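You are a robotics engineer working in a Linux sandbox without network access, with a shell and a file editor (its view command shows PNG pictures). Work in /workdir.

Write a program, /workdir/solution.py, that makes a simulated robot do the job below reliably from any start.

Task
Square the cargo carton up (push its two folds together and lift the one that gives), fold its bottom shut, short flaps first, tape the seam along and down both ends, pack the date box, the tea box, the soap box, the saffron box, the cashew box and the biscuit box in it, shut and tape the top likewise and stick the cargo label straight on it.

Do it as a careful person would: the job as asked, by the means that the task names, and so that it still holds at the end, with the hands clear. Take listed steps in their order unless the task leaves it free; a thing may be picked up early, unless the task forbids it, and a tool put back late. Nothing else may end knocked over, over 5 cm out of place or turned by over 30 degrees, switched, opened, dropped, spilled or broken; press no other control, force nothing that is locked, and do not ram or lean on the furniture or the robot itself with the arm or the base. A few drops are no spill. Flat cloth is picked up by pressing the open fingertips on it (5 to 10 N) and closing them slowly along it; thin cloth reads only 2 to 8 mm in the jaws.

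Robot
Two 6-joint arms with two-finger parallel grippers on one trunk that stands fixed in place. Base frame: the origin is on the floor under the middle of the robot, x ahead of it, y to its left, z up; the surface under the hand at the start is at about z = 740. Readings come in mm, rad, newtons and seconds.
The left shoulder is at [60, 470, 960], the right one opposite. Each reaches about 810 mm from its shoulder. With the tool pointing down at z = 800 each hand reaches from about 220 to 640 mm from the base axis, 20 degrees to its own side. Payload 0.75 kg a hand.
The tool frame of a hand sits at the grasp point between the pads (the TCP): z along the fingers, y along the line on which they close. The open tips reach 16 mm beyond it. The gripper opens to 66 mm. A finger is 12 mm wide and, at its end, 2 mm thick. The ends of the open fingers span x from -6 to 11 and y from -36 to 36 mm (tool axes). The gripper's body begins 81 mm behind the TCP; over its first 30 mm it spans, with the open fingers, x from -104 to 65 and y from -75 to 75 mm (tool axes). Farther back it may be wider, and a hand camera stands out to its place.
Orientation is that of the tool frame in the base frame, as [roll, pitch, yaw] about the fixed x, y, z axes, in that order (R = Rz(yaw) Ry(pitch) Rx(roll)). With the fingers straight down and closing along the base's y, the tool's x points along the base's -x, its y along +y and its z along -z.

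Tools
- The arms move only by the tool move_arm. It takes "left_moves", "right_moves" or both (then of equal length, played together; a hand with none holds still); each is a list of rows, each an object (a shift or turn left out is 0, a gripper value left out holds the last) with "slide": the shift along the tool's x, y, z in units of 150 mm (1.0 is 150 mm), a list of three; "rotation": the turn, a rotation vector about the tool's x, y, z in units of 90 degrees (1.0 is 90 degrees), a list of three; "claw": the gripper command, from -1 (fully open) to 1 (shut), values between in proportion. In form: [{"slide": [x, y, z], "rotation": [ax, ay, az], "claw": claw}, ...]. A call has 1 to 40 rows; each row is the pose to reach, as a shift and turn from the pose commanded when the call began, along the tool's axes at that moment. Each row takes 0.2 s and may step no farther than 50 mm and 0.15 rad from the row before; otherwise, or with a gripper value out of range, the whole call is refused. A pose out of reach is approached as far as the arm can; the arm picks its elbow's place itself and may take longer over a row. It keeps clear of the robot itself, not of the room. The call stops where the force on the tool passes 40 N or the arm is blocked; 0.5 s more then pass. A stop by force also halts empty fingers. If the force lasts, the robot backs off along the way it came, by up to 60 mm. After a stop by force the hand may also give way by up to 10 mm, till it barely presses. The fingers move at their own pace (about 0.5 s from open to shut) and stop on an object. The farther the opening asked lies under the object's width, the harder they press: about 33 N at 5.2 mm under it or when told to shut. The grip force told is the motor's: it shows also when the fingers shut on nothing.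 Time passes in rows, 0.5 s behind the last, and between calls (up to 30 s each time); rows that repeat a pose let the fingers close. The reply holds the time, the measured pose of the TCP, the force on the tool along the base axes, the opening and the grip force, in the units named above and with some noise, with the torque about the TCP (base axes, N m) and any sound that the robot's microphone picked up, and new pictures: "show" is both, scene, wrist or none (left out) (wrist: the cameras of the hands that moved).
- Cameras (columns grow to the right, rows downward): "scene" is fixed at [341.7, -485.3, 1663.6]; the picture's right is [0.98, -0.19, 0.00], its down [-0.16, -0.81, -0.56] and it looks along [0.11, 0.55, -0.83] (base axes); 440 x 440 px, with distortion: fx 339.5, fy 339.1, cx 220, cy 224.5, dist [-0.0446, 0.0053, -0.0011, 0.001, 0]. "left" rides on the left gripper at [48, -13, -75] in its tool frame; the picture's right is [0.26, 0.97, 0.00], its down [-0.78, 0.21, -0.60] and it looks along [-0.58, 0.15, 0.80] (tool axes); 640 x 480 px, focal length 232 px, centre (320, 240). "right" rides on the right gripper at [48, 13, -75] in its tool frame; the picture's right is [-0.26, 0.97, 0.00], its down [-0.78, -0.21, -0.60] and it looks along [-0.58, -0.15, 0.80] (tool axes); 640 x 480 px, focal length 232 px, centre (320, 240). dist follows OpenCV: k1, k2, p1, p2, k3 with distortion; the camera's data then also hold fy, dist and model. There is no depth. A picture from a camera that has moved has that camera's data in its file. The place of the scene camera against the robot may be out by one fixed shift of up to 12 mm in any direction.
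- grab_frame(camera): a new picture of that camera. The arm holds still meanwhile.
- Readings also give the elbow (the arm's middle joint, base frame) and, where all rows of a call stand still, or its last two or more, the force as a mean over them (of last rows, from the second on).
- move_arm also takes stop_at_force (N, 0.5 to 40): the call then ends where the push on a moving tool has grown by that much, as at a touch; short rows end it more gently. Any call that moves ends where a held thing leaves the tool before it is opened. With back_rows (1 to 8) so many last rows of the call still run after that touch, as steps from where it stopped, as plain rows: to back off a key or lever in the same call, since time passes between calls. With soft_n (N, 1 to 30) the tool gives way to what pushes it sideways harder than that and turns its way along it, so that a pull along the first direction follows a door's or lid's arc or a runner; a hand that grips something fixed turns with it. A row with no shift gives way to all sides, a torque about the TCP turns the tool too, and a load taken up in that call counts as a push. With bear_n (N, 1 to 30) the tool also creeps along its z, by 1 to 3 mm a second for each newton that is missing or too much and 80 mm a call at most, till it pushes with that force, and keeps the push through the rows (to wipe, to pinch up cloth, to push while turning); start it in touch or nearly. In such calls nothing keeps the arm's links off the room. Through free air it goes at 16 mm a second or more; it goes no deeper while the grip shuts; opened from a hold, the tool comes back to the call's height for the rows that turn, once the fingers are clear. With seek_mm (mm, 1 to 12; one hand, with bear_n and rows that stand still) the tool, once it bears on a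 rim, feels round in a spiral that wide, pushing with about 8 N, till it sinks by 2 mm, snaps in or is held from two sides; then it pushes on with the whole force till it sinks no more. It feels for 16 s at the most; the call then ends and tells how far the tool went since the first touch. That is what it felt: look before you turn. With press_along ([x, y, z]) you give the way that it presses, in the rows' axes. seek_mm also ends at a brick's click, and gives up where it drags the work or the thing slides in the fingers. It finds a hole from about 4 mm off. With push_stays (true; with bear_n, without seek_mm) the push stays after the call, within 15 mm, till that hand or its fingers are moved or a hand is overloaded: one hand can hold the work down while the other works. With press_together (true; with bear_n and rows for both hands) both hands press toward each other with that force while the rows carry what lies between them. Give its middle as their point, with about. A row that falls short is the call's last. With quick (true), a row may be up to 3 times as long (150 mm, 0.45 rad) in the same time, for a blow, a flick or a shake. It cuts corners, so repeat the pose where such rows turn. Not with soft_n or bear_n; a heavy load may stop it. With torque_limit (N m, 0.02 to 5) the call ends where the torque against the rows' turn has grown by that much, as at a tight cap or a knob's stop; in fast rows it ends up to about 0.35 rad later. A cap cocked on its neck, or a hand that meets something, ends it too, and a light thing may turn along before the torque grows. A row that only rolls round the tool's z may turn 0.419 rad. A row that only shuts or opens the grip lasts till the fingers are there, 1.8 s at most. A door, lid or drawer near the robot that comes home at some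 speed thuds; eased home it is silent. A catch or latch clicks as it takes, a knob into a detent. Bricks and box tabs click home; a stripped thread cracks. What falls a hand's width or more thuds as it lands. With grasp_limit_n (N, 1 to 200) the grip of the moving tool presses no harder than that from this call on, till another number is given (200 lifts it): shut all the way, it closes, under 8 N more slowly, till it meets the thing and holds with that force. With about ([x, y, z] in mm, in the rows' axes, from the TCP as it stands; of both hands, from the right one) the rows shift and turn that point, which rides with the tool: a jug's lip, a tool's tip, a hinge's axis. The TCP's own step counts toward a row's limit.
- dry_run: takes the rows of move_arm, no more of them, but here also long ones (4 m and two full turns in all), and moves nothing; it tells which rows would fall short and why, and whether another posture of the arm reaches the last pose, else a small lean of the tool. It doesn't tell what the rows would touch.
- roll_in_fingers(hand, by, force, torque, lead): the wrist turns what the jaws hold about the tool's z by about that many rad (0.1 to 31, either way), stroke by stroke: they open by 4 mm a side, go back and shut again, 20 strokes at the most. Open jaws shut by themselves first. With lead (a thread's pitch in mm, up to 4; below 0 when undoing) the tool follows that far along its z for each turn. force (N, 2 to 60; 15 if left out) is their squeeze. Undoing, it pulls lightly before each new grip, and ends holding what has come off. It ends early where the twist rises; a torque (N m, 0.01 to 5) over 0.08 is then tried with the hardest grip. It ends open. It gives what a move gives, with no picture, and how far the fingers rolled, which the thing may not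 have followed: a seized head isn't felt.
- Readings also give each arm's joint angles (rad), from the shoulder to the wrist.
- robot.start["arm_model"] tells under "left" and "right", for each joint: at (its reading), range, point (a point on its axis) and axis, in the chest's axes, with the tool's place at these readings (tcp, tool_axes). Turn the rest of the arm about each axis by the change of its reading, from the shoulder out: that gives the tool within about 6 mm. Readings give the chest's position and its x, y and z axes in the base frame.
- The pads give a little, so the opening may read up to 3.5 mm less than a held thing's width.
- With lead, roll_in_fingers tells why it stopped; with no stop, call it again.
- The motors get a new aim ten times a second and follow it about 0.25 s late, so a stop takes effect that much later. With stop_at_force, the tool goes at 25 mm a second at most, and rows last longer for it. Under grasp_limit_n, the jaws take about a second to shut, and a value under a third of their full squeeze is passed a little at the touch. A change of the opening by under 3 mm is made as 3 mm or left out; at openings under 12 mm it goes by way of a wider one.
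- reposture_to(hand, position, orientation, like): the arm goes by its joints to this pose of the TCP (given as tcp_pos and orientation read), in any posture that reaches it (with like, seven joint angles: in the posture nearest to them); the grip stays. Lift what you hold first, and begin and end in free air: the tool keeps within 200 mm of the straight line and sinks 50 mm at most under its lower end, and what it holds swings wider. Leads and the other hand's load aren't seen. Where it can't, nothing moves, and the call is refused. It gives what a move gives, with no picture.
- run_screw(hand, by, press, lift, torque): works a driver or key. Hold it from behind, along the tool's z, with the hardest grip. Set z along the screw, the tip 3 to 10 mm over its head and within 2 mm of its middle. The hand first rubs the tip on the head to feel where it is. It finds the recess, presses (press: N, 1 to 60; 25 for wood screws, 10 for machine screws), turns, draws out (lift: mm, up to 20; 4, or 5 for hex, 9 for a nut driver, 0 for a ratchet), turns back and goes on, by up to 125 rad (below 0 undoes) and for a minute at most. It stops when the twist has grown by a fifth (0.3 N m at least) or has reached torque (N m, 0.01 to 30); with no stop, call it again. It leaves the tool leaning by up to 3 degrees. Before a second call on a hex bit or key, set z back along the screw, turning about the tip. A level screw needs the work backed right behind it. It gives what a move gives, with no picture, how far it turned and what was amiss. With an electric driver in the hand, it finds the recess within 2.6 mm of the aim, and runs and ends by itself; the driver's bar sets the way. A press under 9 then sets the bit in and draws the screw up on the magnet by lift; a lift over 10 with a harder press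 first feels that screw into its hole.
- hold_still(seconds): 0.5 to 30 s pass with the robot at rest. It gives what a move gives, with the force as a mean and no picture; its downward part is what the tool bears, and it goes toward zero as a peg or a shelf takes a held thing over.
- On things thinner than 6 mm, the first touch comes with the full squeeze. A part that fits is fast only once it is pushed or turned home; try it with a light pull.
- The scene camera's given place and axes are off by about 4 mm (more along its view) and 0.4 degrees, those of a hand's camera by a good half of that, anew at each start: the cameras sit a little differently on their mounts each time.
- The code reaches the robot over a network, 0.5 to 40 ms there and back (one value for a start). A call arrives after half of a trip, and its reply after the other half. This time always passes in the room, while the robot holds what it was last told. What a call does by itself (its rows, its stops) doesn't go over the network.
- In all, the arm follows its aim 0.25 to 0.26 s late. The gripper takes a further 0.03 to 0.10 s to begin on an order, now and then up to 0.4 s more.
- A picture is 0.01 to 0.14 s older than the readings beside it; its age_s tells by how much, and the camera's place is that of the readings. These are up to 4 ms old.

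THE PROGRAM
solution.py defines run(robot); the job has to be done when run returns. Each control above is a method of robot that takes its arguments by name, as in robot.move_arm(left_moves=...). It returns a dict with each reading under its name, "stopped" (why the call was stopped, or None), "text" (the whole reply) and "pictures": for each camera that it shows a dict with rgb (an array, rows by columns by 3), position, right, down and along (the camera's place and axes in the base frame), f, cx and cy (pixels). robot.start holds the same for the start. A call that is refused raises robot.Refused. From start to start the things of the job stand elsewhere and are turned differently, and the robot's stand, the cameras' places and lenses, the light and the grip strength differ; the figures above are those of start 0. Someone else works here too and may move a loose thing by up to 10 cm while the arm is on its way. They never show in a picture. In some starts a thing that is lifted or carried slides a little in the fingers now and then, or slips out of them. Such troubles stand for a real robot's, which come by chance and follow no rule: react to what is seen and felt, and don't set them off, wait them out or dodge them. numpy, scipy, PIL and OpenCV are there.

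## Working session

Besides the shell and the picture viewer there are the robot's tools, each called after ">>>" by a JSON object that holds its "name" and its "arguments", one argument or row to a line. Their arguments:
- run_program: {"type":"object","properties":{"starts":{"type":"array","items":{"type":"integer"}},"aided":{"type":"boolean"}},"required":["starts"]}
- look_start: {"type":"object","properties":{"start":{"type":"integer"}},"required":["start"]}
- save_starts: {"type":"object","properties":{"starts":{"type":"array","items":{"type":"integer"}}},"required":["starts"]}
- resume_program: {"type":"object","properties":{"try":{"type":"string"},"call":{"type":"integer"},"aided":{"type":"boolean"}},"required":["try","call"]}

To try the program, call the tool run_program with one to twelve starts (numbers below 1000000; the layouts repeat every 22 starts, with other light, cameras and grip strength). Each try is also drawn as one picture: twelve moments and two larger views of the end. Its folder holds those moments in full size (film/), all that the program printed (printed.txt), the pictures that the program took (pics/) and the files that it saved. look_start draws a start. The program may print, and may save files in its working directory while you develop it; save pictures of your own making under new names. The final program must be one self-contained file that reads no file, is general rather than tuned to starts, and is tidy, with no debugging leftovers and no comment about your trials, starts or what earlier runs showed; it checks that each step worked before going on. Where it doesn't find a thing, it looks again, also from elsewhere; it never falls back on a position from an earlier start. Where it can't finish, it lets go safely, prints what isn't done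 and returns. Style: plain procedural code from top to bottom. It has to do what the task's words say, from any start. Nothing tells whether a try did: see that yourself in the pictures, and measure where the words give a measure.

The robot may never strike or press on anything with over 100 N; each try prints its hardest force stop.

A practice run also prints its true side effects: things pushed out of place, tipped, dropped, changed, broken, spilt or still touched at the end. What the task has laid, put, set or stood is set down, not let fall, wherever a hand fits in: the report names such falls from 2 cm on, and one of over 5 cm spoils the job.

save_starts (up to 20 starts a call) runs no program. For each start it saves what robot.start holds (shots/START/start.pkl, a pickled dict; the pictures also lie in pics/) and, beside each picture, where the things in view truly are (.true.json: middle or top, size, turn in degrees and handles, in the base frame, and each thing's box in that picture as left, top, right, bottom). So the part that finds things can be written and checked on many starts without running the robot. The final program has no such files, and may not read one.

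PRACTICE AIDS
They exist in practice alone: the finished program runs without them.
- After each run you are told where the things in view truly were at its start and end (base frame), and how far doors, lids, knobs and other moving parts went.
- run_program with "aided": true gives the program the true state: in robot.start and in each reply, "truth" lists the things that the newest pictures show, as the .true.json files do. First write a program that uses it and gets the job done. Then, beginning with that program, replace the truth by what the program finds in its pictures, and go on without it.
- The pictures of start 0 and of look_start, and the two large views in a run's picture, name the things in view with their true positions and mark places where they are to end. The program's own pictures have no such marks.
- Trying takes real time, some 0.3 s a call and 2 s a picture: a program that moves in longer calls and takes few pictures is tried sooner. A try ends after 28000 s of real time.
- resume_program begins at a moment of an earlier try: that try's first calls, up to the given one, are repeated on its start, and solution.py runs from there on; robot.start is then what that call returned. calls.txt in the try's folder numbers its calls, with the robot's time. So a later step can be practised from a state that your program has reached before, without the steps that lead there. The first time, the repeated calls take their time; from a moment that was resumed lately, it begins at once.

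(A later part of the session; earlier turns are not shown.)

>>> {"name": "run_program", "arguments": {
  "starts": [128,104,142,135,80,88,110,137],
  "aided": true
}}

```text
start 128: the program ran to its end; ended at 154 s after 85 calls; force stops 0; side effects: none; picture: runs/105_start128/film.png
truly, at the start (base frame, mm): cargo carton middle [383.0, 102.0, 742.0], turned -86.0 degrees; date box middle [331.0, 334.0, 758.0], turned 96.0 degrees; cargo carton inside top [339.0, 99.0, 828.0], turned -86.0 degrees; tea box middle [611.0, 442.0, 760.0], turned 66.0 degrees; soap box middle [308.0, 450.0, 755.0], turned -153.0 degrees; saffron box middle [509.0, 341.0, 751.0], turned -74.0 degrees; cashew box middle [619.0, 306.0, 759.0], turned 99.0 degrees; biscuit box middle [453.0, 475.0, 757.0], turned -20.0 degrees; cargo label middle [292.0, -286.0, 815.0], turned -101.0 degrees; cargo carton back bottom flap middle [300.0, -74.0, 752.0], turned to 0.0 degrees (shut 90.0, open 0.0); cargo carton back wall middle [394.0, -68.0, 752.0], turned to 178.0 degrees (shut 90.0, open 0.0); cargo carton front bottom flap middle [289.0, 96.0, 742.0], turned to 0.0 degrees (shut 90.0, open 0.0); cargo carton left bottom flap middle [291.0, 131.0, 749.0], turned to 0.0 degrees (shut 90.0, open 0.0); cargo carton left wall middle [381.0, 137.0, 749.0], turned to 2.0 degrees (shut 90.0, open 0.0); cargo carton back top flap middle [488.0, -62.0, 752.0], turned to 0.0 degrees (shut 90.0, open 0.0); cargo carton front top flap middle [477.0, 108.0, 742.0], turned to 0.0 degrees (shut 90.0, open 0.0)
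truly, at the end (base frame, mm): cargo carton middle [383.0, 102.0, 742.0], turned -86.0 degrees; date box middle [331.0, 334.0, 758.0], turned 96.0 degrees; cargo carton inside top [339.0, 99.0, 828.0], turned -86.0 degrees; tea box middle [611.0, 442.0, 760.0], turned 66.0 degrees; soap box middle [308.0, 450.0, 755.0], turned -153.0 degrees; saffron box middle [509.0, 341.0, 751.0], turned -74.0 degrees; cashew box middle [619.0, 306.0, 759.0], turned 99.0 degrees; biscuit box middle [453.0, 475.0, 757.0], turned -20.0 degrees; cargo label middle [292.0, -286.0, 815.0], turned -101.0 degrees; label feeder middle [318.0, -291.0, 777.0], turned -101.0 degrees; red tape gun middle [526.0, -390.0, 769.0], turned 88.0 degrees; cargo carton left bottom flap middle [291.0, 131.0, 749.0], turned to 0.0 degrees (shut 90.0, open 0.0); cargo carton left wall middle [381.0, 137.0, 749.0], turned to 2.0 degrees (shut 90.0, open 0.0); cargo carton left top flap middle [471.0, 142.0, 749.0], turned to 0.0 degrees (shut 90.0, open 0.0); cargo carton front bottom flap middle [289.0, 96.0, 742.0], turned to 0.0 degrees (shut 90.0, open 0.0); cargo carton right wall middle [396.0, -103.0, 745.0], turned to 2.0 degrees (shut 90.0, open 0.0)
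truly, parts that move: cargo carton back bottom flap turns from 90 (shut) to 0 (open) degrees: 0 at the start, 0 to 0 on the way, 0 at the end; cargo carton back wall turns from 90 (shut) to 0 (open) degrees: 178 at the start, 178 to 178 on the way, 178 at the end; cargo carton front bottom flap turns from 90 (shut) to 0 (open) degrees: 0 at the start, 0 to 0 on the way, 0 at the end; cargo carton left bottom flap turns from 90 (shut) to 0 (open) degrees: 0 at the start, 0 to 0 on the way, 0 at the end; cargo carton left wall turns from 90 (shut) to 0 (open) degrees: 2 at the start, 2 to 2 on the way, 2 at the end; cargo carton back top flap turns from 90 (shut) to 0 (open) degrees: 0 at the start, 0 to 0 on the way, 0 at the end; cargo carton front top flap turns from 90 (shut) to 0 (open) degrees: 0 at the start, 0 to 0 on the way, 0 at the end; cargo carton left top flap turns from 90 (shut) to 0 (open) degrees: 0 at the start, 0 to 0 on the way, 0 at the end
Stopped, as the cashew is nowhere to be seen. Not done: survey, square, stand, shut1, tape1, flip, pack, slide, shut2, tape2, label, home.

start 104: the program ran to its end; ended at 876 s after 383 calls; force stops 0; side effects: none; picture: runs/105_start104/film.png
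truly, at the start (base frame, mm): cargo carton middle [379.0, 94.0, 742.0], turned -62.0 degrees; date box middle [321.0, 297.0, 758.0], turned -12.0 degrees; cargo carton inside top [340.0, 73.0, 828.0], turned -62.0 degrees; tea box middle [330.0, 413.0, 760.0], turned -136.0 degrees; soap box middle [448.0, 299.0, 755.0], turned 9.0 degrees; saffron box middle [430.0, 470.0, 751.0], turned -7.0 degrees; cashew box middle [532.0, 422.0, 759.0], turned -59.0 degrees; biscuit box middle [701.0, 401.0, 757.0], turned -116.0 degrees; cargo label middle [303.0, -315.0, 815.0], turned -76.0 degrees; cargo carton left bottom flap middle [283.0, 82.0, 749.0], turned to 0.0 degrees (shut 90.0, open 0.0); cargo carton front bottom flap middle [296.0, 50.0, 742.0], turned to 0.0 degrees (shut 90.0, open 0.0); cargo carton left wall middle [362.0, 125.0, 749.0], turned to 2.0 degrees (shut 90.0, open 0.0); cargo carton back bottom flap middle [377.0, -100.0, 752.0], turned to 0.0 degrees (shut 90.0, open 0.0); cargo carton back wall middle [460.0, -55.0, 752.0], turned to 178.0 degrees (shut 90.0, open 0.0); cargo carton left top flap middle [441.0, 168.0, 749.0], turned to 0.0 degrees (shut 90.0, open 0.0); cargo carton right bottom flap middle [397.0, -129.0, 745.0], turned to -0.0 degrees (shut 90.0, open 0.0)
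truly, at the end (base frame, mm): cargo carton middle [325.0, -99.0, 876.0], turned -33.0 degrees; date box middle [321.0, 297.0, 758.0], turned -12.0 degrees; cargo carton inside top [373.0, -26.0, 921.0], turned -33.0 degrees; tea box middle [330.0, 413.0, 760.0], turned -136.0 degrees; soap box middle [448.0, 299.0, 755.0], turned 9.0 degrees; saffron box middle [430.0, 470.0, 751.0], turned -7.0 degrees; cashew box middle [532.0, 422.0, 759.0], turned -59.0 degrees; biscuit box middle [701.0, 401.0, 757.0], turned -116.0 degrees; cargo label middle [303.0, -315.0, 815.0], turned -76.0 degrees; cargo carton right bottom flap middle [442.0, -69.0, 923.0], turned to 90.0 degrees (shut 90.0, open 0.0); cargo carton right wall middle [477.0, -94.0, 876.0], turned to 88.0 degrees (shut 90.0, open 0.0); cargo carton front bottom flap middle [349.0, -62.0, 927.0], turned to 90.2 degrees (shut 90.0, open 0.0); cargo carton back bottom flap middle [401.0, 8.0, 927.0], turned to 90.3 degrees (shut 90.0, open 0.0); cargo carton right top flap middle [477.0, -94.0, 787.0], turned to -0.0 degrees (shut 90.0, open 0.0); cargo carton back wall middle [425.0, 44.0, 876.0], turned to 92.0 degrees (shut 90.0, open 0.0); cargo carton front top flap middle [326.0, -98.0, 783.0], turned to 1.7 degrees (shut 90.0, open 0.0)
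truly, parts that move: cargo carton left bottom flap turns from 90 (shut) to 0 (open) degrees: 0 at the start, 0 to 114.8 on the way, 90 at the end; cargo carton front bottom flap turns from 90 (shut) to 0 (open) degrees: 0 at the start, -1.5 to 90.3 on the way, 90.2 at the end; cargo carton left wall turns from 90 (shut) to 0 (open) degrees: 2 at the start, 2 to 108.7 on the way, 88 at the end; cargo carton back bottom flap turns from 90 (shut) to 0 (open) degrees: 0 at the start, -2.5 to 90.3 on the way, 90.3 at the end; cargo carton back wall turns from 90 (shut) to 0 (open) degrees: 178 at the start, 45 to 178 on the way, 92 at the end; cargo carton left top flap turns from 90 (shut) to 0 (open) degrees: 0 at the start, 0 to 0 on the way, 0 at the end; cargo carton right bottom flap turns from 90 (shut) to 0 (open) degrees: -0 at the start, -0 to 111.5 on the way, 90 at the end; cargo carton front top flap turns from 90 (shut) to 0 (open) degrees: 0 at the start, 0 to 4.6 on the way, 1.7 at the end
Taping is broken off, as the tape gun slipped.
Taping is broken off, as the tape gun slipped.

start 142: the program ran to its end; ended at 514 s after 213 calls; force stops 0; side effects: none; picture: runs/105_start142/film.png
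truly, at the start (base frame, mm): cargo carton middle [464.0, 135.0, 742.0], turned -80.0 degrees; date box middle [304.0, 358.0, 758.0], turned 167.0 degrees; cargo carton inside top [420.0, 128.0, 828.0], turned -80.0 degrees; tea box middle [302.0, 529.0, 760.0], turned 18.0 degrees; soap box middle [516.0, 559.0, 755.0], turned 137.0 degrees; saffron box middle [488.0, 325.0, 751.0], turned -160.0 degrees; cashew box middle [672.0, 368.0, 759.0], turned -86.0 degrees; biscuit box middle [462.0, 410.0, 757.0], turned -14.0 degrees; cargo label middle [356.0, -259.0, 815.0], turned -108.0 degrees; cargo carton back bottom flap middle [400.0, -48.0, 752.0], turned to 0.0 degrees (shut 90.0, open 0.0); cargo carton front bottom flap middle [372.0, 119.0, 742.0], turned to 0.0 degrees (shut 90.0, open 0.0); cargo carton left bottom flap middle [370.0, 155.0, 749.0], turned to 0.0 degrees (shut 90.0, open 0.0); cargo carton back wall middle [492.0, -33.0, 752.0], turned to 178.0 degrees (shut 90.0, open 0.0); cargo carton left wall middle [459.0, 170.0, 749.0], turned to 2.0 degrees (shut 90.0, open 0.0); label feeder middle [381.0, -267.0, 777.0], turned -108.0 degrees; cargo carton back top flap middle [585.0, -17.0, 752.0], turned to 0.0 degrees (shut 90.0, open 0.0)
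truly, at the end (base frame, mm): cargo carton middle [347.0, -105.0, 876.0], turned -33.0 degrees; date box middle [304.0, 358.0, 758.0], turned 167.0 degrees; tea box middle [302.0, 529.0, 760.0], turned 18.0 degrees; soap box middle [516.0, 559.0, 755.0], turned 137.0 degrees; saffron box middle [488.0, 325.0, 751.0], turned -160.0 degrees; cashew box middle [672.0, 368.0, 759.0], turned -86.0 degrees; biscuit box middle [462.0, 410.0, 757.0], turned -14.0 degrees; cargo label middle [356.0, -259.0, 815.0], turned -108.0 degrees; label feeder middle [381.0, -267.0, 777.0], turned -108.0 degrees; red tape gun middle [559.0, -417.0, 767.0], turned 127.0 degrees; cargo carton front bottom flap middle [366.0, -76.0, 953.0], turned to 53.0 degrees (shut 90.0, open 0.0); cargo carton right bottom flap middle [463.0, -75.0, 924.0], turned to 88.6 degrees (shut 90.0, open 0.0); cargo carton front top flap middle [348.0, -104.0, 783.0], turned to 1.8 degrees (shut 90.0, open 0.0); cargo carton left wall middle [294.0, 33.0, 876.0], turned to 88.5 degrees (shut 90.0, open 0.0); cargo carton left bottom flap middle [330.0, 9.0, 924.0], turned to 88.5 degrees (shut 90.0, open 0.0); cargo carton back wall middle [445.0, 39.0, 876.0], turned to 91.5 degrees (shut 90.0, open 0.0)
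truly, parts that move: cargo carton back bottom flap turns from 90 (shut) to 0 (open) degrees: 0 at the start, -2.5 to 90.3 on the way, 53 at the end; cargo carton front bottom flap turns from 90 (shut) to 0 (open) degrees: 0 at the start, -1.5 to 90.3 on the way, 53 at the end; cargo carton left bottom flap turns from 90 (shut) to 0 (open) degrees: 0 at the start, 0 to 113.9 on the way, 88.5 at the end; cargo carton back wall turns from 90 (shut) to 0 (open) degrees: 178 at the start, 45 to 178 on the way, 91.5 at the end; cargo carton left wall turns from 90 (shut) to 0 (open) degrees: 2 at the start, 2 to 109.3 on the way, 88.5 at the end; cargo carton back top flap turns from 90 (shut) to 0 (open) degrees: 0 at the start, -0.5 to 0.1 on the way, 0.1 at the end; cargo carton left top flap turns from 90 (shut) to 0 (open) degrees: 0 at the start, 0 to 0 on the way, 0 at the end; cargo carton front top flap turns from 90 (shut) to 0 (open) degrees: 0 at the start, 0 to 4.4 on the way, 1.8 at the end
Taping is broken off, as the tape gun slipped.
Stopped, as the gun is nowhere to be seen. Not done: tape1, flip, pack, slide, shut2, tape2, label, home.

start 135: the program ran to its end; ended at 481 s after 211 calls; force stops 0; side effects: none; picture: runs/105_start135/film.png
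truly, at the start (base frame, mm): cargo carton middle [370.0, 135.0, 742.0], turned -90.0 degrees; date box middle [521.0, 504.0, 758.0], turned 2.0 degrees; cargo carton inside top [325.0, 135.0, 828.0], turned -90.0 degrees; tea box middle [239.0, 525.0, 760.0], turned 174.0 degrees; soap box middle [248.0, 326.0, 755.0], turned -170.0 degrees; saffron box middle [358.0, 539.0, 751.0], turned 24.0 degrees; cashew box middle [583.0, 352.0, 759.0], turned -19.0 degrees; biscuit box middle [385.0, 344.0, 757.0], turned 34.0 degrees; cargo label middle [270.0, -265.0, 815.0], turned -90.0 degrees; cargo carton back bottom flap middle [276.0, -35.0, 752.0], turned to 0.0 degrees (shut 90.0, open 0.0); cargo carton back wall middle [370.0, -35.0, 752.0], turned to 178.0 degrees (shut 90.0, open 0.0); cargo carton front bottom flap middle [276.0, 135.0, 742.0], turned to 0.0 degrees (shut 90.0, open 0.0); cargo carton left bottom flap middle [280.0, 170.0, 749.0], turned to 0.0 degrees (shut 90.0, open 0.0); cargo carton back top flap middle [464.0, -35.0, 752.0], turned to 0.0 degrees (shut 90.0, open 0.0); cargo carton left wall middle [370.0, 170.0, 749.0], turned to 2.0 degrees (shut 90.0, open 0.0); cargo carton front top flap middle [464.0, 135.0, 742.0], turned to 0.0 degrees (shut 90.0, open 0.0)
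truly, at the end (base frame, mm): cargo carton middle [285.0, -64.0, 876.0], turned -43.0 degrees; date box middle [521.0, 504.0, 758.0], turned 2.0 degrees; tea box middle [239.0, 525.0, 760.0], turned 174.0 degrees; soap box middle [248.0, 326.0, 755.0], turned -170.0 degrees; saffron box middle [358.0, 539.0, 751.0], turned 24.0 degrees; cashew box middle [583.0, 352.0, 759.0], turned -19.0 degrees; biscuit box middle [385.0, 344.0, 757.0], turned 34.0 degrees; cargo label middle [270.0, -265.0, 815.0], turned -90.0 degrees; label feeder middle [296.0, -265.0, 777.0], turned -90.0 degrees; cargo carton left wall middle [258.0, 80.0, 876.0], turned to 87.8 degrees (shut 90.0, open 0.0); cargo carton left bottom flap middle [288.0, 50.0, 924.0], turned to 88.9 degrees (shut 90.0, open 0.0); cargo carton front bottom flap middle [309.0, -39.0, 953.0], turned to 52.9 degrees (shut 90.0, open 0.0); cargo carton right wall middle [436.0, -86.0, 876.0], turned to 87.8 degrees (shut 90.0, open 0.0); cargo carton right bottom flap middle [405.0, -56.0, 924.0], turned to 88.9 degrees (shut 90.0, open 0.0); cargo carton back bottom flap middle [385.0, 33.0, 953.0], turned to 52.9 degrees (shut 90.0, open 0.0); cargo carton back wall middle [409.0, 58.0, 876.0], turned to 92.2 degrees (shut 90.0, open 0.0)
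truly, parts that move: cargo carton back bottom flap turns from 90 (shut) to 0 (open) degrees: 0 at the start, -2.5 to 90.3 on the way, 52.9 at the end; cargo carton back wall turns from 90 (shut) to 0 (open) degrees: 178 at the start, 45 to 178 on the way, 92.2 at the end; cargo carton front bottom flap turns from 90 (shut) to 0 (open) degrees: 0 at the start, -1.5 to 90.3 on the way, 52.9 at the end; cargo carton left bottom flap turns from 90 (shut) to 0 (open) degrees: 0 at the start, 0 to 111 on the way, 88.9 at the end; cargo carton back top flap turns from 90 (shut) to 0 (open) degrees: 0 at the start, -1.4 to 0 on the way, -0.8 at the end; cargo carton left wall turns from 90 (shut) to 0 (open) degrees: 2 at the start, 2 to 108.8 on the way, 87.8 at the end; cargo carton front top flap turns from 90 (shut) to 0 (open) degrees: 0 at the start, 0 to 6.9 on the way, 1.4 at the end; cargo carton left top flap turns from 90 (shut) to 0 (open) degrees: 0 at the start, 0 to 0.1 on the way, 0.1 at the end
Taping is broken off, as the tape gun slipped.
Stopped, as the gun is nowhere to be seen. Not done: tape1, flip, pack, slide, shut2, tape2, label, home.

start 80: the program ran to its end; ended at 1312 s after 485 calls; force stops 0; side effects: none; picture: runs/105_start80/film.png
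truly, at the start (base frame, mm): cargo carton middle [513.0, 170.0, 742.0], turned -89.0 degrees; date box middle [296.0, 331.0, 758.0], turned 13.0 degrees; cargo carton inside top [468.0, 170.0, 828.0], turned -89.0 degrees; tea box middle [477.0, 539.0, 760.0], turned -108.0 degrees; soap box middle [312.0, 448.0, 755.0], turned 37.0 degrees; saffron box middle [417.0, 385.0, 751.0], turned -177.0 degrees; cashew box middle [555.0, 346.0, 759.0], turned 10.0 degrees; biscuit box middle [633.0, 425.0, 757.0], turned 176.0 degrees; cargo label middle [312.0, -309.0, 815.0], turned -67.0 degrees; cargo carton back bottom flap middle [421.0, -1.0, 752.0], turned to 0.0 degrees (shut 90.0, open 0.0); cargo carton front bottom flap middle [419.0, 169.0, 742.0], turned to 0.0 degrees (shut 90.0, open 0.0); cargo carton back wall middle [515.0, 1.0, 752.0], turned to 178.0 degrees (shut 90.0, open 0.0); cargo carton left bottom flap middle [423.0, 205.0, 749.0], turned to 0.0 degrees (shut 90.0, open 0.0); label feeder middle [336.0, -298.0, 777.0], turned -67.0 degrees; cargo carton left wall middle [513.0, 206.0, 749.0], turned to 2.0 degrees (shut 90.0, open 0.0); cargo carton back top flap middle [609.0, 2.0, 752.0], turned to 0.0 degrees (shut 90.0, open 0.0)
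truly, at the end (base frame, mm): cargo carton middle [328.0, -96.0, 876.0], turned -34.0 degrees; date box middle [296.0, 331.0, 758.0], turned 13.0 degrees; cargo carton inside top [377.0, -24.0, 921.0], turned -34.0 degrees; tea box middle [477.0, 539.0, 760.0], turned -108.0 degrees; soap box middle [312.0, 448.0, 755.0], turned 37.0 degrees; saffron box middle [417.0, 385.0, 751.0], turned -177.0 degrees; cashew box middle [555.0, 346.0, 759.0], turned 10.0 degrees; biscuit box middle [633.0, 425.0, 757.0], turned 176.0 degrees; cargo label middle [312.0, -309.0, 815.0], turned -67.0 degrees; cargo carton right bottom flap middle [446.0, -69.0, 923.0], turned to 90.0 degrees (shut 90.0, open 0.0); cargo carton right wall middle [481.0, -94.0, 876.0], turned to 87.8 degrees (shut 90.0, open 0.0); cargo carton front bottom flap middle [353.0, -60.0, 927.0], turned to 90.2 degrees (shut 90.0, open 0.0); cargo carton back bottom flap middle [407.0, 8.0, 927.0], turned to 90.3 degrees (shut 90.0, open 0.0); cargo carton right top flap middle [480.0, -94.0, 787.0], turned to 0.5 degrees (shut 90.0, open 0.0); red tape gun middle [531.0, -321.0, 769.0], turned 75.0 degrees; label feeder middle [336.0, -298.0, 777.0], turned -67.0 degrees
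truly, parts that move: cargo carton back bottom flap turns from 90 (shut) to 0 (open) degrees: 0 at the start, -2.6 to 90.3 on the way, 90.3 at the end; cargo carton front bottom flap turns from 90 (shut) to 0 (open) degrees: 0 at the start, -1.5 to 90.3 on the way, 90.2 at the end; cargo carton back wall turns from 90 (shut) to 0 (open) degrees: 178 at the start, 45 to 178 on the way, 92.2 at the end; cargo carton left bottom flap turns from 90 (shut) to 0 (open) degrees: 0 at the start, 0 to 110.4 on the way, 90 at the end; cargo carton left wall turns from 90 (shut) to 0 (open) degrees: 2 at the start, 2 to 107.8 on the way, 87.8 at the end; cargo carton back top flap turns from 90 (shut) to 0 (open) degrees: 0 at the start, -1.8 to 0.5 on the way, 0.5 at the end; cargo carton left top flap turns from 90 (shut) to 0 (open) degrees: 0 at the start, 0 to 0 on the way, 0 at the end; cargo carton right bottom flap turns from 90 (shut) to 0 (open) degrees: -0 at the start, -0 to 111.4 on the way, 90 at the end
Taping is broken off, as the tape gun slipped.
Taping is broken off, as the tape gun slipped.

start 88: the program ran to its end; ended at 668 s after 258 calls; force stops 0; side effects: none; picture: runs/105_start88/film.png
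truly, at the start (base frame, mm): cargo carton middle [427.0, 107.0, 742.0], turned -73.0 degrees; date box middle [347.0, 339.0, 758.0], turned -76.0 degrees; cargo carton inside top [385.0, 94.0, 828.0], turned -73.0 degrees; tea box middle [352.0, 494.0, 760.0], turned -90.0 degrees; soap box middle [657.0, 161.0, 755.0], turned 98.0 degrees; saffron box middle [480.0, 331.0, 751.0], turned -47.0 degrees; cashew box middle [605.0, 279.0, 759.0], turned 175.0 degrees; biscuit box middle [533.0, 547.0, 757.0], turned 87.0 degrees; cargo label middle [360.0, -310.0, 815.0], turned -65.0 degrees; cargo carton front bottom flap middle [338.0, 80.0, 742.0], turned to 0.0 degrees (shut 90.0, open 0.0); cargo carton left bottom flap middle [331.0, 115.0, 749.0], turned to 0.0 degrees (shut 90.0, open 0.0); cargo carton back bottom flap middle [387.0, -83.0, 752.0], turned to 0.0 degrees (shut 90.0, open 0.0); cargo carton left wall middle [417.0, 141.0, 749.0], turned to 2.0 degrees (shut 90.0, open 0.0); cargo carton back wall middle [477.0, -55.0, 752.0], turned to 178.0 degrees (shut 90.0, open 0.0); cargo carton left top flap middle [503.0, 167.0, 749.0], turned to 0.0 degrees (shut 90.0, open 0.0); cargo carton front top flap middle [517.0, 135.0, 742.0], turned to 0.0 degrees (shut 90.0, open 0.0)
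truly, at the end (base frame, mm): cargo carton middle [343.0, -100.0, 876.0], turned -32.0 degrees; date box middle [347.0, 339.0, 758.0], turned -76.0 degrees; cargo carton inside top [388.0, -26.0, 921.0], turned -32.0 degrees; tea box middle [352.0, 494.0, 760.0], turned -90.0 degrees; soap box middle [657.0, 161.0, 755.0], turned 98.0 degrees; saffron box middle [480.0, 331.0, 751.0], turned -47.0 degrees; cashew box middle [605.0, 279.0, 759.0], turned 175.0 degrees; biscuit box middle [533.0, 547.0, 757.0], turned 87.0 degrees; cargo label middle [360.0, -310.0, 815.0], turned -65.0 degrees; label feeder middle [383.0, -299.0, 777.0], turned -65.0 degrees; cargo carton front bottom flap middle [361.0, -71.0, 953.0], turned to 53.1 degrees (shut 90.0, open 0.0); cargo carton right bottom flap middle [459.0, -68.0, 924.0], turned to 88.9 degrees (shut 90.0, open 0.0); cargo carton front top flap middle [344.0, -99.0, 783.0], turned to 2.1 degrees (shut 90.0, open 0.0); cargo carton left wall middle [287.0, 36.0, 876.0], turned to 87.9 degrees (shut 90.0, open 0.0); cargo carton right wall middle [495.0, -92.0, 876.0], turned to 87.9 degrees (shut 90.0, open 0.0); cargo carton left bottom flap middle [323.0, 12.0, 924.0], turned to 88.9 degrees (shut 90.0, open 0.0)
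truly, parts that move: cargo carton front bottom flap turns from 90 (shut) to 0 (open) degrees: 0 at the start, -1.5 to 90.3 on the way, 53.1 at the end; cargo carton left bottom flap turns from 90 (shut) to 0 (open) degrees: 0 at the start, 0 to 112.5 on the way, 88.9 at the end; cargo carton back bottom flap turns from 90 (shut) to 0 (open) degrees: 0 at the start, -2.4 to 90.3 on the way, 53.1 at the end; cargo carton left wall turns from 90 (shut) to 0 (open) degrees: 2 at the start, 2 to 135 on the way, 87.9 at the end; cargo carton back wall turns from 90 (shut) to 0 (open) degrees: 178 at the start, 45 to 178 on the way, 92.1 at the end; cargo carton left top flap turns from 90 (shut) to 0 (open) degrees: 0 at the start, 0 to 0 on the way, -0 at the end; cargo carton front top flap turns from 90 (shut) to 0 (open) degrees: 0 at the start, 0 to 6.2 on the way, 2.1 at the end; cargo carton back top flap turns from 90 (shut) to 0 (open) degrees: 0 at the start, -3.3 to 1.8 on the way, 1.8 at the end
Taping is broken off, as the tape gun slipped.
Stopped, as a pose is out of reach. Not done: tape1, flip, pack, slide, shut2, tape2, label, home.

start 110: the program ran to its end; ended at 569 s after 238 calls; force stops 0; side effects: none; picture: runs/105_start110/film.png
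truly, at the start (base frame, mm): cargo carton middle [427.0, 107.0, 742.0], turned -73.0 degrees; date box middle [347.0, 339.0, 758.0], turned -76.0 degrees; cargo carton inside top [385.0, 94.0, 828.0], turned -73.0 degrees; tea box middle [352.0, 494.0, 760.0], turned -90.0 degrees; soap box middle [657.0, 161.0, 755.0], turned 98.0 degrees; saffron box middle [480.0, 331.0, 751.0], turned -47.0 degrees; cashew box middle [605.0, 279.0, 759.0], turned 175.0 degrees; biscuit box middle [533.0, 547.0, 757.0], turned 87.0 degrees; cargo label middle [360.0, -310.0, 815.0], turned -65.0 degrees; cargo carton front bottom flap middle [338.0, 80.0, 742.0], turned to 0.0 degrees (shut 90.0, open 0.0); cargo carton back bottom flap middle [387.0, -83.0, 752.0], turned to 0.0 degrees (shut 90.0, open 0.0); cargo carton left bottom flap middle [331.0, 115.0, 749.0], turned to 0.0 degrees (shut 90.0, open 0.0); cargo carton back wall middle [477.0, -55.0, 752.0], turned to 178.0 degrees (shut 90.0, open 0.0); cargo carton left wall middle [417.0, 141.0, 749.0], turned to 2.0 degrees (shut 90.0, open 0.0); cargo carton left top flap middle [503.0, 167.0, 749.0], turned to 0.0 degrees (shut 90.0, open 0.0); cargo carton front top flap middle [517.0, 135.0, 742.0], turned to 0.0 degrees (shut 90.0, open 0.0)
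truly, at the end (base frame, mm): cargo carton middle [330.0, -114.0, 876.0], turned -32.0 degrees; date box middle [347.0, 339.0, 758.0], turned -76.0 degrees; tea box middle [352.0, 494.0, 760.0], turned -90.0 degrees; soap box middle [657.0, 161.0, 755.0], turned 98.0 degrees; saffron box middle [480.0, 331.0, 751.0], turned -47.0 degrees; cashew box middle [605.0, 279.0, 759.0], turned 175.0 degrees; biscuit box middle [533.0, 547.0, 757.0], turned 87.0 degrees; cargo label middle [360.0, -310.0, 815.0], turned -65.0 degrees; label feeder middle [383.0, -299.0, 777.0], turned -65.0 degrees; cargo carton front bottom flap middle [348.0, -85.0, 953.0], turned to 53.1 degrees (shut 90.0, open 0.0); cargo carton right bottom flap middle [446.0, -82.0, 924.0], turned to 88.8 degrees (shut 90.0, open 0.0); cargo carton right wall middle [482.0, -106.0, 876.0], turned to 88.0 degrees (shut 90.0, open 0.0); cargo carton front top flap middle [331.0, -113.0, 783.0], turned to 2.2 degrees (shut 90.0, open 0.0); cargo carton left wall middle [274.0, 22.0, 876.0], turned to 88.0 degrees (shut 90.0, open 0.0); cargo carton left bottom flap middle [310.0, -2.0, 924.0], turned to 88.8 degrees (shut 90.0, open 0.0); cargo carton right top flap middle [482.0, -106.0, 787.0], turned to -0.0 degrees (shut 90.0, open 0.0)
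truly, parts that move: cargo carton front bottom flap turns from 90 (shut) to 0 (open) degrees: 0 at the start, -1.5 to 90.3 on the way, 53.1 at the end; cargo carton back bottom flap turns from 90 (shut) to 0 (open) degrees: 0 at the start, -2.5 to 90.3 on the way, 53.1 at the end; cargo carton left bottom flap turns from 90 (shut) to 0 (open) degrees: 0 at the start, 0 to 113.4 on the way, 88.8 at the end; cargo carton back wall turns from 90 (shut) to 0 (open) degrees: 178 at the start, 45 to 178 on the way, 92 at the end; cargo carton left wall turns from 90 (shut) to 0 (open) degrees: 2 at the start, 2 to 104.8 on the way, 88 at the end; cargo carton left top flap turns from 90 (shut) to 0 (open) degrees: 0 at the start, 0 to 0 on the way, 0 at the end; cargo carton front top flap turns from 90 (shut) to 0 (open) degrees: 0 at the start, 0 to 11.9 on the way, 2.2 at the end; cargo carton back top flap turns from 90 (shut) to 0 (open) degrees: 0 at the start, -7.2 to 0.1 on the way, -0.5 at the end
Stopped, as the gun is nowhere to be seen. Not done: tape1, flip, pack, slide, shut2, tape2, label, home.

start 137: the program ran to its end; ended at 931 s after 371 calls; force stops 0; side effects: none; picture: runs/105_start137/film.png
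truly, at the start (base frame, mm): cargo carton middle [391.0, 111.0, 742.0], turned -79.0 degrees; date box middle [371.0, 381.0, 758.0], turned -1.0 degrees; cargo carton inside top [348.0, 102.0, 828.0], turned -79.0 degrees; tea box middle [385.0, 488.0, 760.0], turned -61.0 degrees; soap box middle [492.0, 331.0, 755.0], turned 116.0 degrees; saffron box middle [520.0, 480.0, 751.0], turned 95.0 degrees; cashew box middle [629.0, 328.0, 759.0], turned -159.0 degrees; biscuit box middle [660.0, 454.0, 757.0], turned 52.0 degrees; cargo label middle [411.0, -323.0, 815.0], turned -65.0 degrees; cargo carton back bottom flap middle [333.0, -74.0, 752.0], turned to 0.0 degrees (shut 90.0, open 0.0); cargo carton front bottom flap middle [299.0, 93.0, 742.0], turned to 0.0 degrees (shut 90.0, open 0.0); cargo carton left bottom flap middle [296.0, 128.0, 749.0], turned to 0.0 degrees (shut 90.0, open 0.0); cargo carton back wall middle [425.0, -55.0, 752.0], turned to 178.0 degrees (shut 90.0, open 0.0); cargo carton left wall middle [384.0, 146.0, 749.0], turned to 2.0 degrees (shut 90.0, open 0.0); cargo carton back top flap middle [517.0, -37.0, 752.0], turned to 0.0 degrees (shut 90.0, open 0.0); cargo carton front top flap middle [483.0, 130.0, 742.0], turned to 0.0 degrees (shut 90.0, open 0.0)
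truly, at the end (base frame, mm): cargo carton middle [337.0, -114.0, 876.0], turned -33.0 degrees; date box middle [371.0, 381.0, 758.0], turned -1.0 degrees; cargo carton inside top [385.0, -42.0, 921.0], turned -33.0 degrees; tea box middle [385.0, 488.0, 760.0], turned -61.0 degrees; soap box middle [492.0, 331.0, 755.0], turned 116.0 degrees; saffron box middle [520.0, 480.0, 751.0], turned 95.0 degrees; cashew box middle [629.0, 328.0, 759.0], turned -159.0 degrees; biscuit box middle [660.0, 454.0, 757.0], turned 52.0 degrees; cargo label middle [411.0, -323.0, 815.0], turned -65.0 degrees; cargo carton right wall middle [489.0, -110.0, 876.0], turned to 88.0 degrees (shut 90.0, open 0.0); cargo carton right bottom flap middle [454.0, -85.0, 923.0], turned to 90.0 degrees (shut 90.0, open 0.0); cargo carton front bottom flap middle [361.0, -78.0, 927.0], turned to 90.2 degrees (shut 90.0, open 0.0); cargo carton right top flap middle [489.0, -110.0, 787.0], turned to 0.0 degrees (shut 90.0, open 0.0); cargo carton back bottom flap middle [413.0, -8.0, 927.0], turned to 90.3 degrees (shut 90.0, open 0.0); label feeder middle [434.0, -312.0, 777.0], turned -65.0 degrees; red tape gun middle [589.0, -376.0, 769.0], turned 82.0 degrees
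truly, parts that move: cargo carton back bottom flap turns from 90 (shut) to 0 (open) degrees: 0 at the start, -2.5 to 90.3 on the way, 90.3 at the end; cargo carton front bottom flap turns from 90 (shut) to 0 (open) degrees: 0 at the start, -1.5 to 90.3 on the way, 90.2 at the end; cargo carton left bottom flap turns from 90 (shut) to 0 (open) degrees: 0 at the start, 0 to 112 on the way, 90 at the end; cargo carton back wall turns from 90 (shut) to 0 (open) degrees: 178 at the start, 45 to 178 on the way, 92 at the end; cargo carton left wall turns from 90 (shut) to 0 (open) degrees: 2 at the start, 2 to 109.4 on the way, 88 at the end; cargo carton back top flap turns from 90 (shut) to 0 (open) degrees: 0 at the start, -2.8 to 0 on the way, -2.8 at the end; cargo carton front top flap turns from 90 (shut) to 0 (open) degrees: 0 at the start, 0 to 4.7 on the way, 0.1 at the end; cargo carton left top flap turns from 90 (shut) to 0 (open) degrees: 0 at the start, 0 to 0 on the way, -0 at the end
Taping is broken off, as the tape gun slipped.
Taping is broken off, as the tape gun slipped.
```

```bash
cd /workdir && ls && ls runs | tail -12 && wc -l src/*.py && cat dev/s.sh && cat dev/lib.py
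```

```text
__pycache__
dev
m1.png
m2.png
pics
runs
shots
solution.py
src
src_085
src_088
src_089
src_091
src_095
src_099
src_100
src_104
start0
v.png
104_start146
104_start147
104_start148
104_start149
105_start104
105_start110
105_start128
105_start135
105_start137
105_start142
105_start80
105_start88
  498 src/p1.py
  364 src/p2.py
  208 src/p3.py
  217 src/p4.py
  140 src/p5.py
  254 src/p6.py
  183 src/p7.py
  121 src/p8.py
   36 src/p9.py
 2021 total
#!/bin/bash
# s.sh run : unusual lines of all starts
r=${1:--}; [ $r = - ] && r=$(ls /workdir/runs | sort | tail -1 | cut -c1-3)
for d in $(ls -d /workdir/runs/${r}_* | sort -t t -k3 -n); do echo "## $(basename $d)"; grep -E '!!|NEED|REFUSED|locate|tape False|see_label|^[0-9]+ label|Error|drag [^c]|laid.*(False|t[1-9])' $d/out.txt | grep -v "heard: snap$\|locate carton" | sed 's/; the commanded pose is now the measured one//; s/out of reach, approached as far as the arm can/OOR/; s/the held thing left the tool/LEFT/' | cut -c1-${2:-170}; done
import pickle,glob,json,time,sys,os
for _f in sorted(glob.glob('/workdir/src/p*.py')): exec(compile(open(_f).read(),_f,'exec'))
from PIL import Image, ImageDraw
np.set_printoptions(precision=1,suppress=True,linewidth=200)
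def entries(path):
    with open(path,'rb') as f:
        while True:
            try: yield pickle.load(f)
            except EOFError: return
def rundir(r,s=None):
    if r=='-': r=sorted(glob.glob('/workdir/runs/*'))[-1].split('/')[-1][:3]
    return glob.glob('/workdir/runs/%s_start%s'%(r,'*' if s is None else s))[0]
def starts(r): return sorted(int(d.split('start')[1]) for d in glob.glob('/workdir/runs/%s_start*'%rundir(r).split('/')[-1][:3]))
def load(r,s=None): return [e for e in entries(rundir(r,s)+'/log.pkl') if 'snap' not in e]
def snap(r,s,name):
    e=[e for e in entries(rundir(r,s)+'/log.pkl') if e.get('snap')==name][-1]
    for k,v in e['state'].items(): globals()[k].clear(); globals()[k].update(v)
    LINK['reply']=e['reply']; return e
def views_of(L,cams=None):
    V=[]
    for e in L:
        LINK['reply']=e
        for n,p in e['cams'].items():
            if cams and n not in cams: continue
            rgb=cv2.imdecode(p['rgb'],1); V.append(view_of(n,dict(p,rgb=rgb))); V[-1].update(n=e['n'],rgb=rgb)
    return V
def truths(L):
    T={}
    for e in L: T.update({t['name']:t for t in e.get('truth',[])})
    return T
def draw(v,blocks=(),masks=None):
    im=v['rgb'].copy()
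    if masks:
        a,b=masks(v); im=(im*0.5+np.stack([a*127,b*0,b*127],-1)).astype(np.uint8)
    if len(blocks):
        for u in outline_pixels(v,camera(v),blocks,4)[1]:
            if abs(u).max()<3000: cv2.circle(im,(int(u[0]*16),int(u[1]*16)),12,(255,255,0),-1,cv2.LINE_AA,4)
    cv2.putText(im,'%d %s'%(v['n'],v['name']),(5,22),0,0.7,(255,255,255),2); return im
def sheet(ims,cols=3,w=480,out='/workdir/v.png'):
    h=w*3//4; W=Image.new('RGB',(w*cols,h*((len(ims)+cols-1)//cols)))
    for k,i in enumerate(ims):
        i=Image.fromarray(i); i.thumbnail((w,h)) if max(i.size[0]/w,i.size[1]/h)>1 else None; W.paste(i,(k%cols*w,k//cols*h))
    W.save(out)
```

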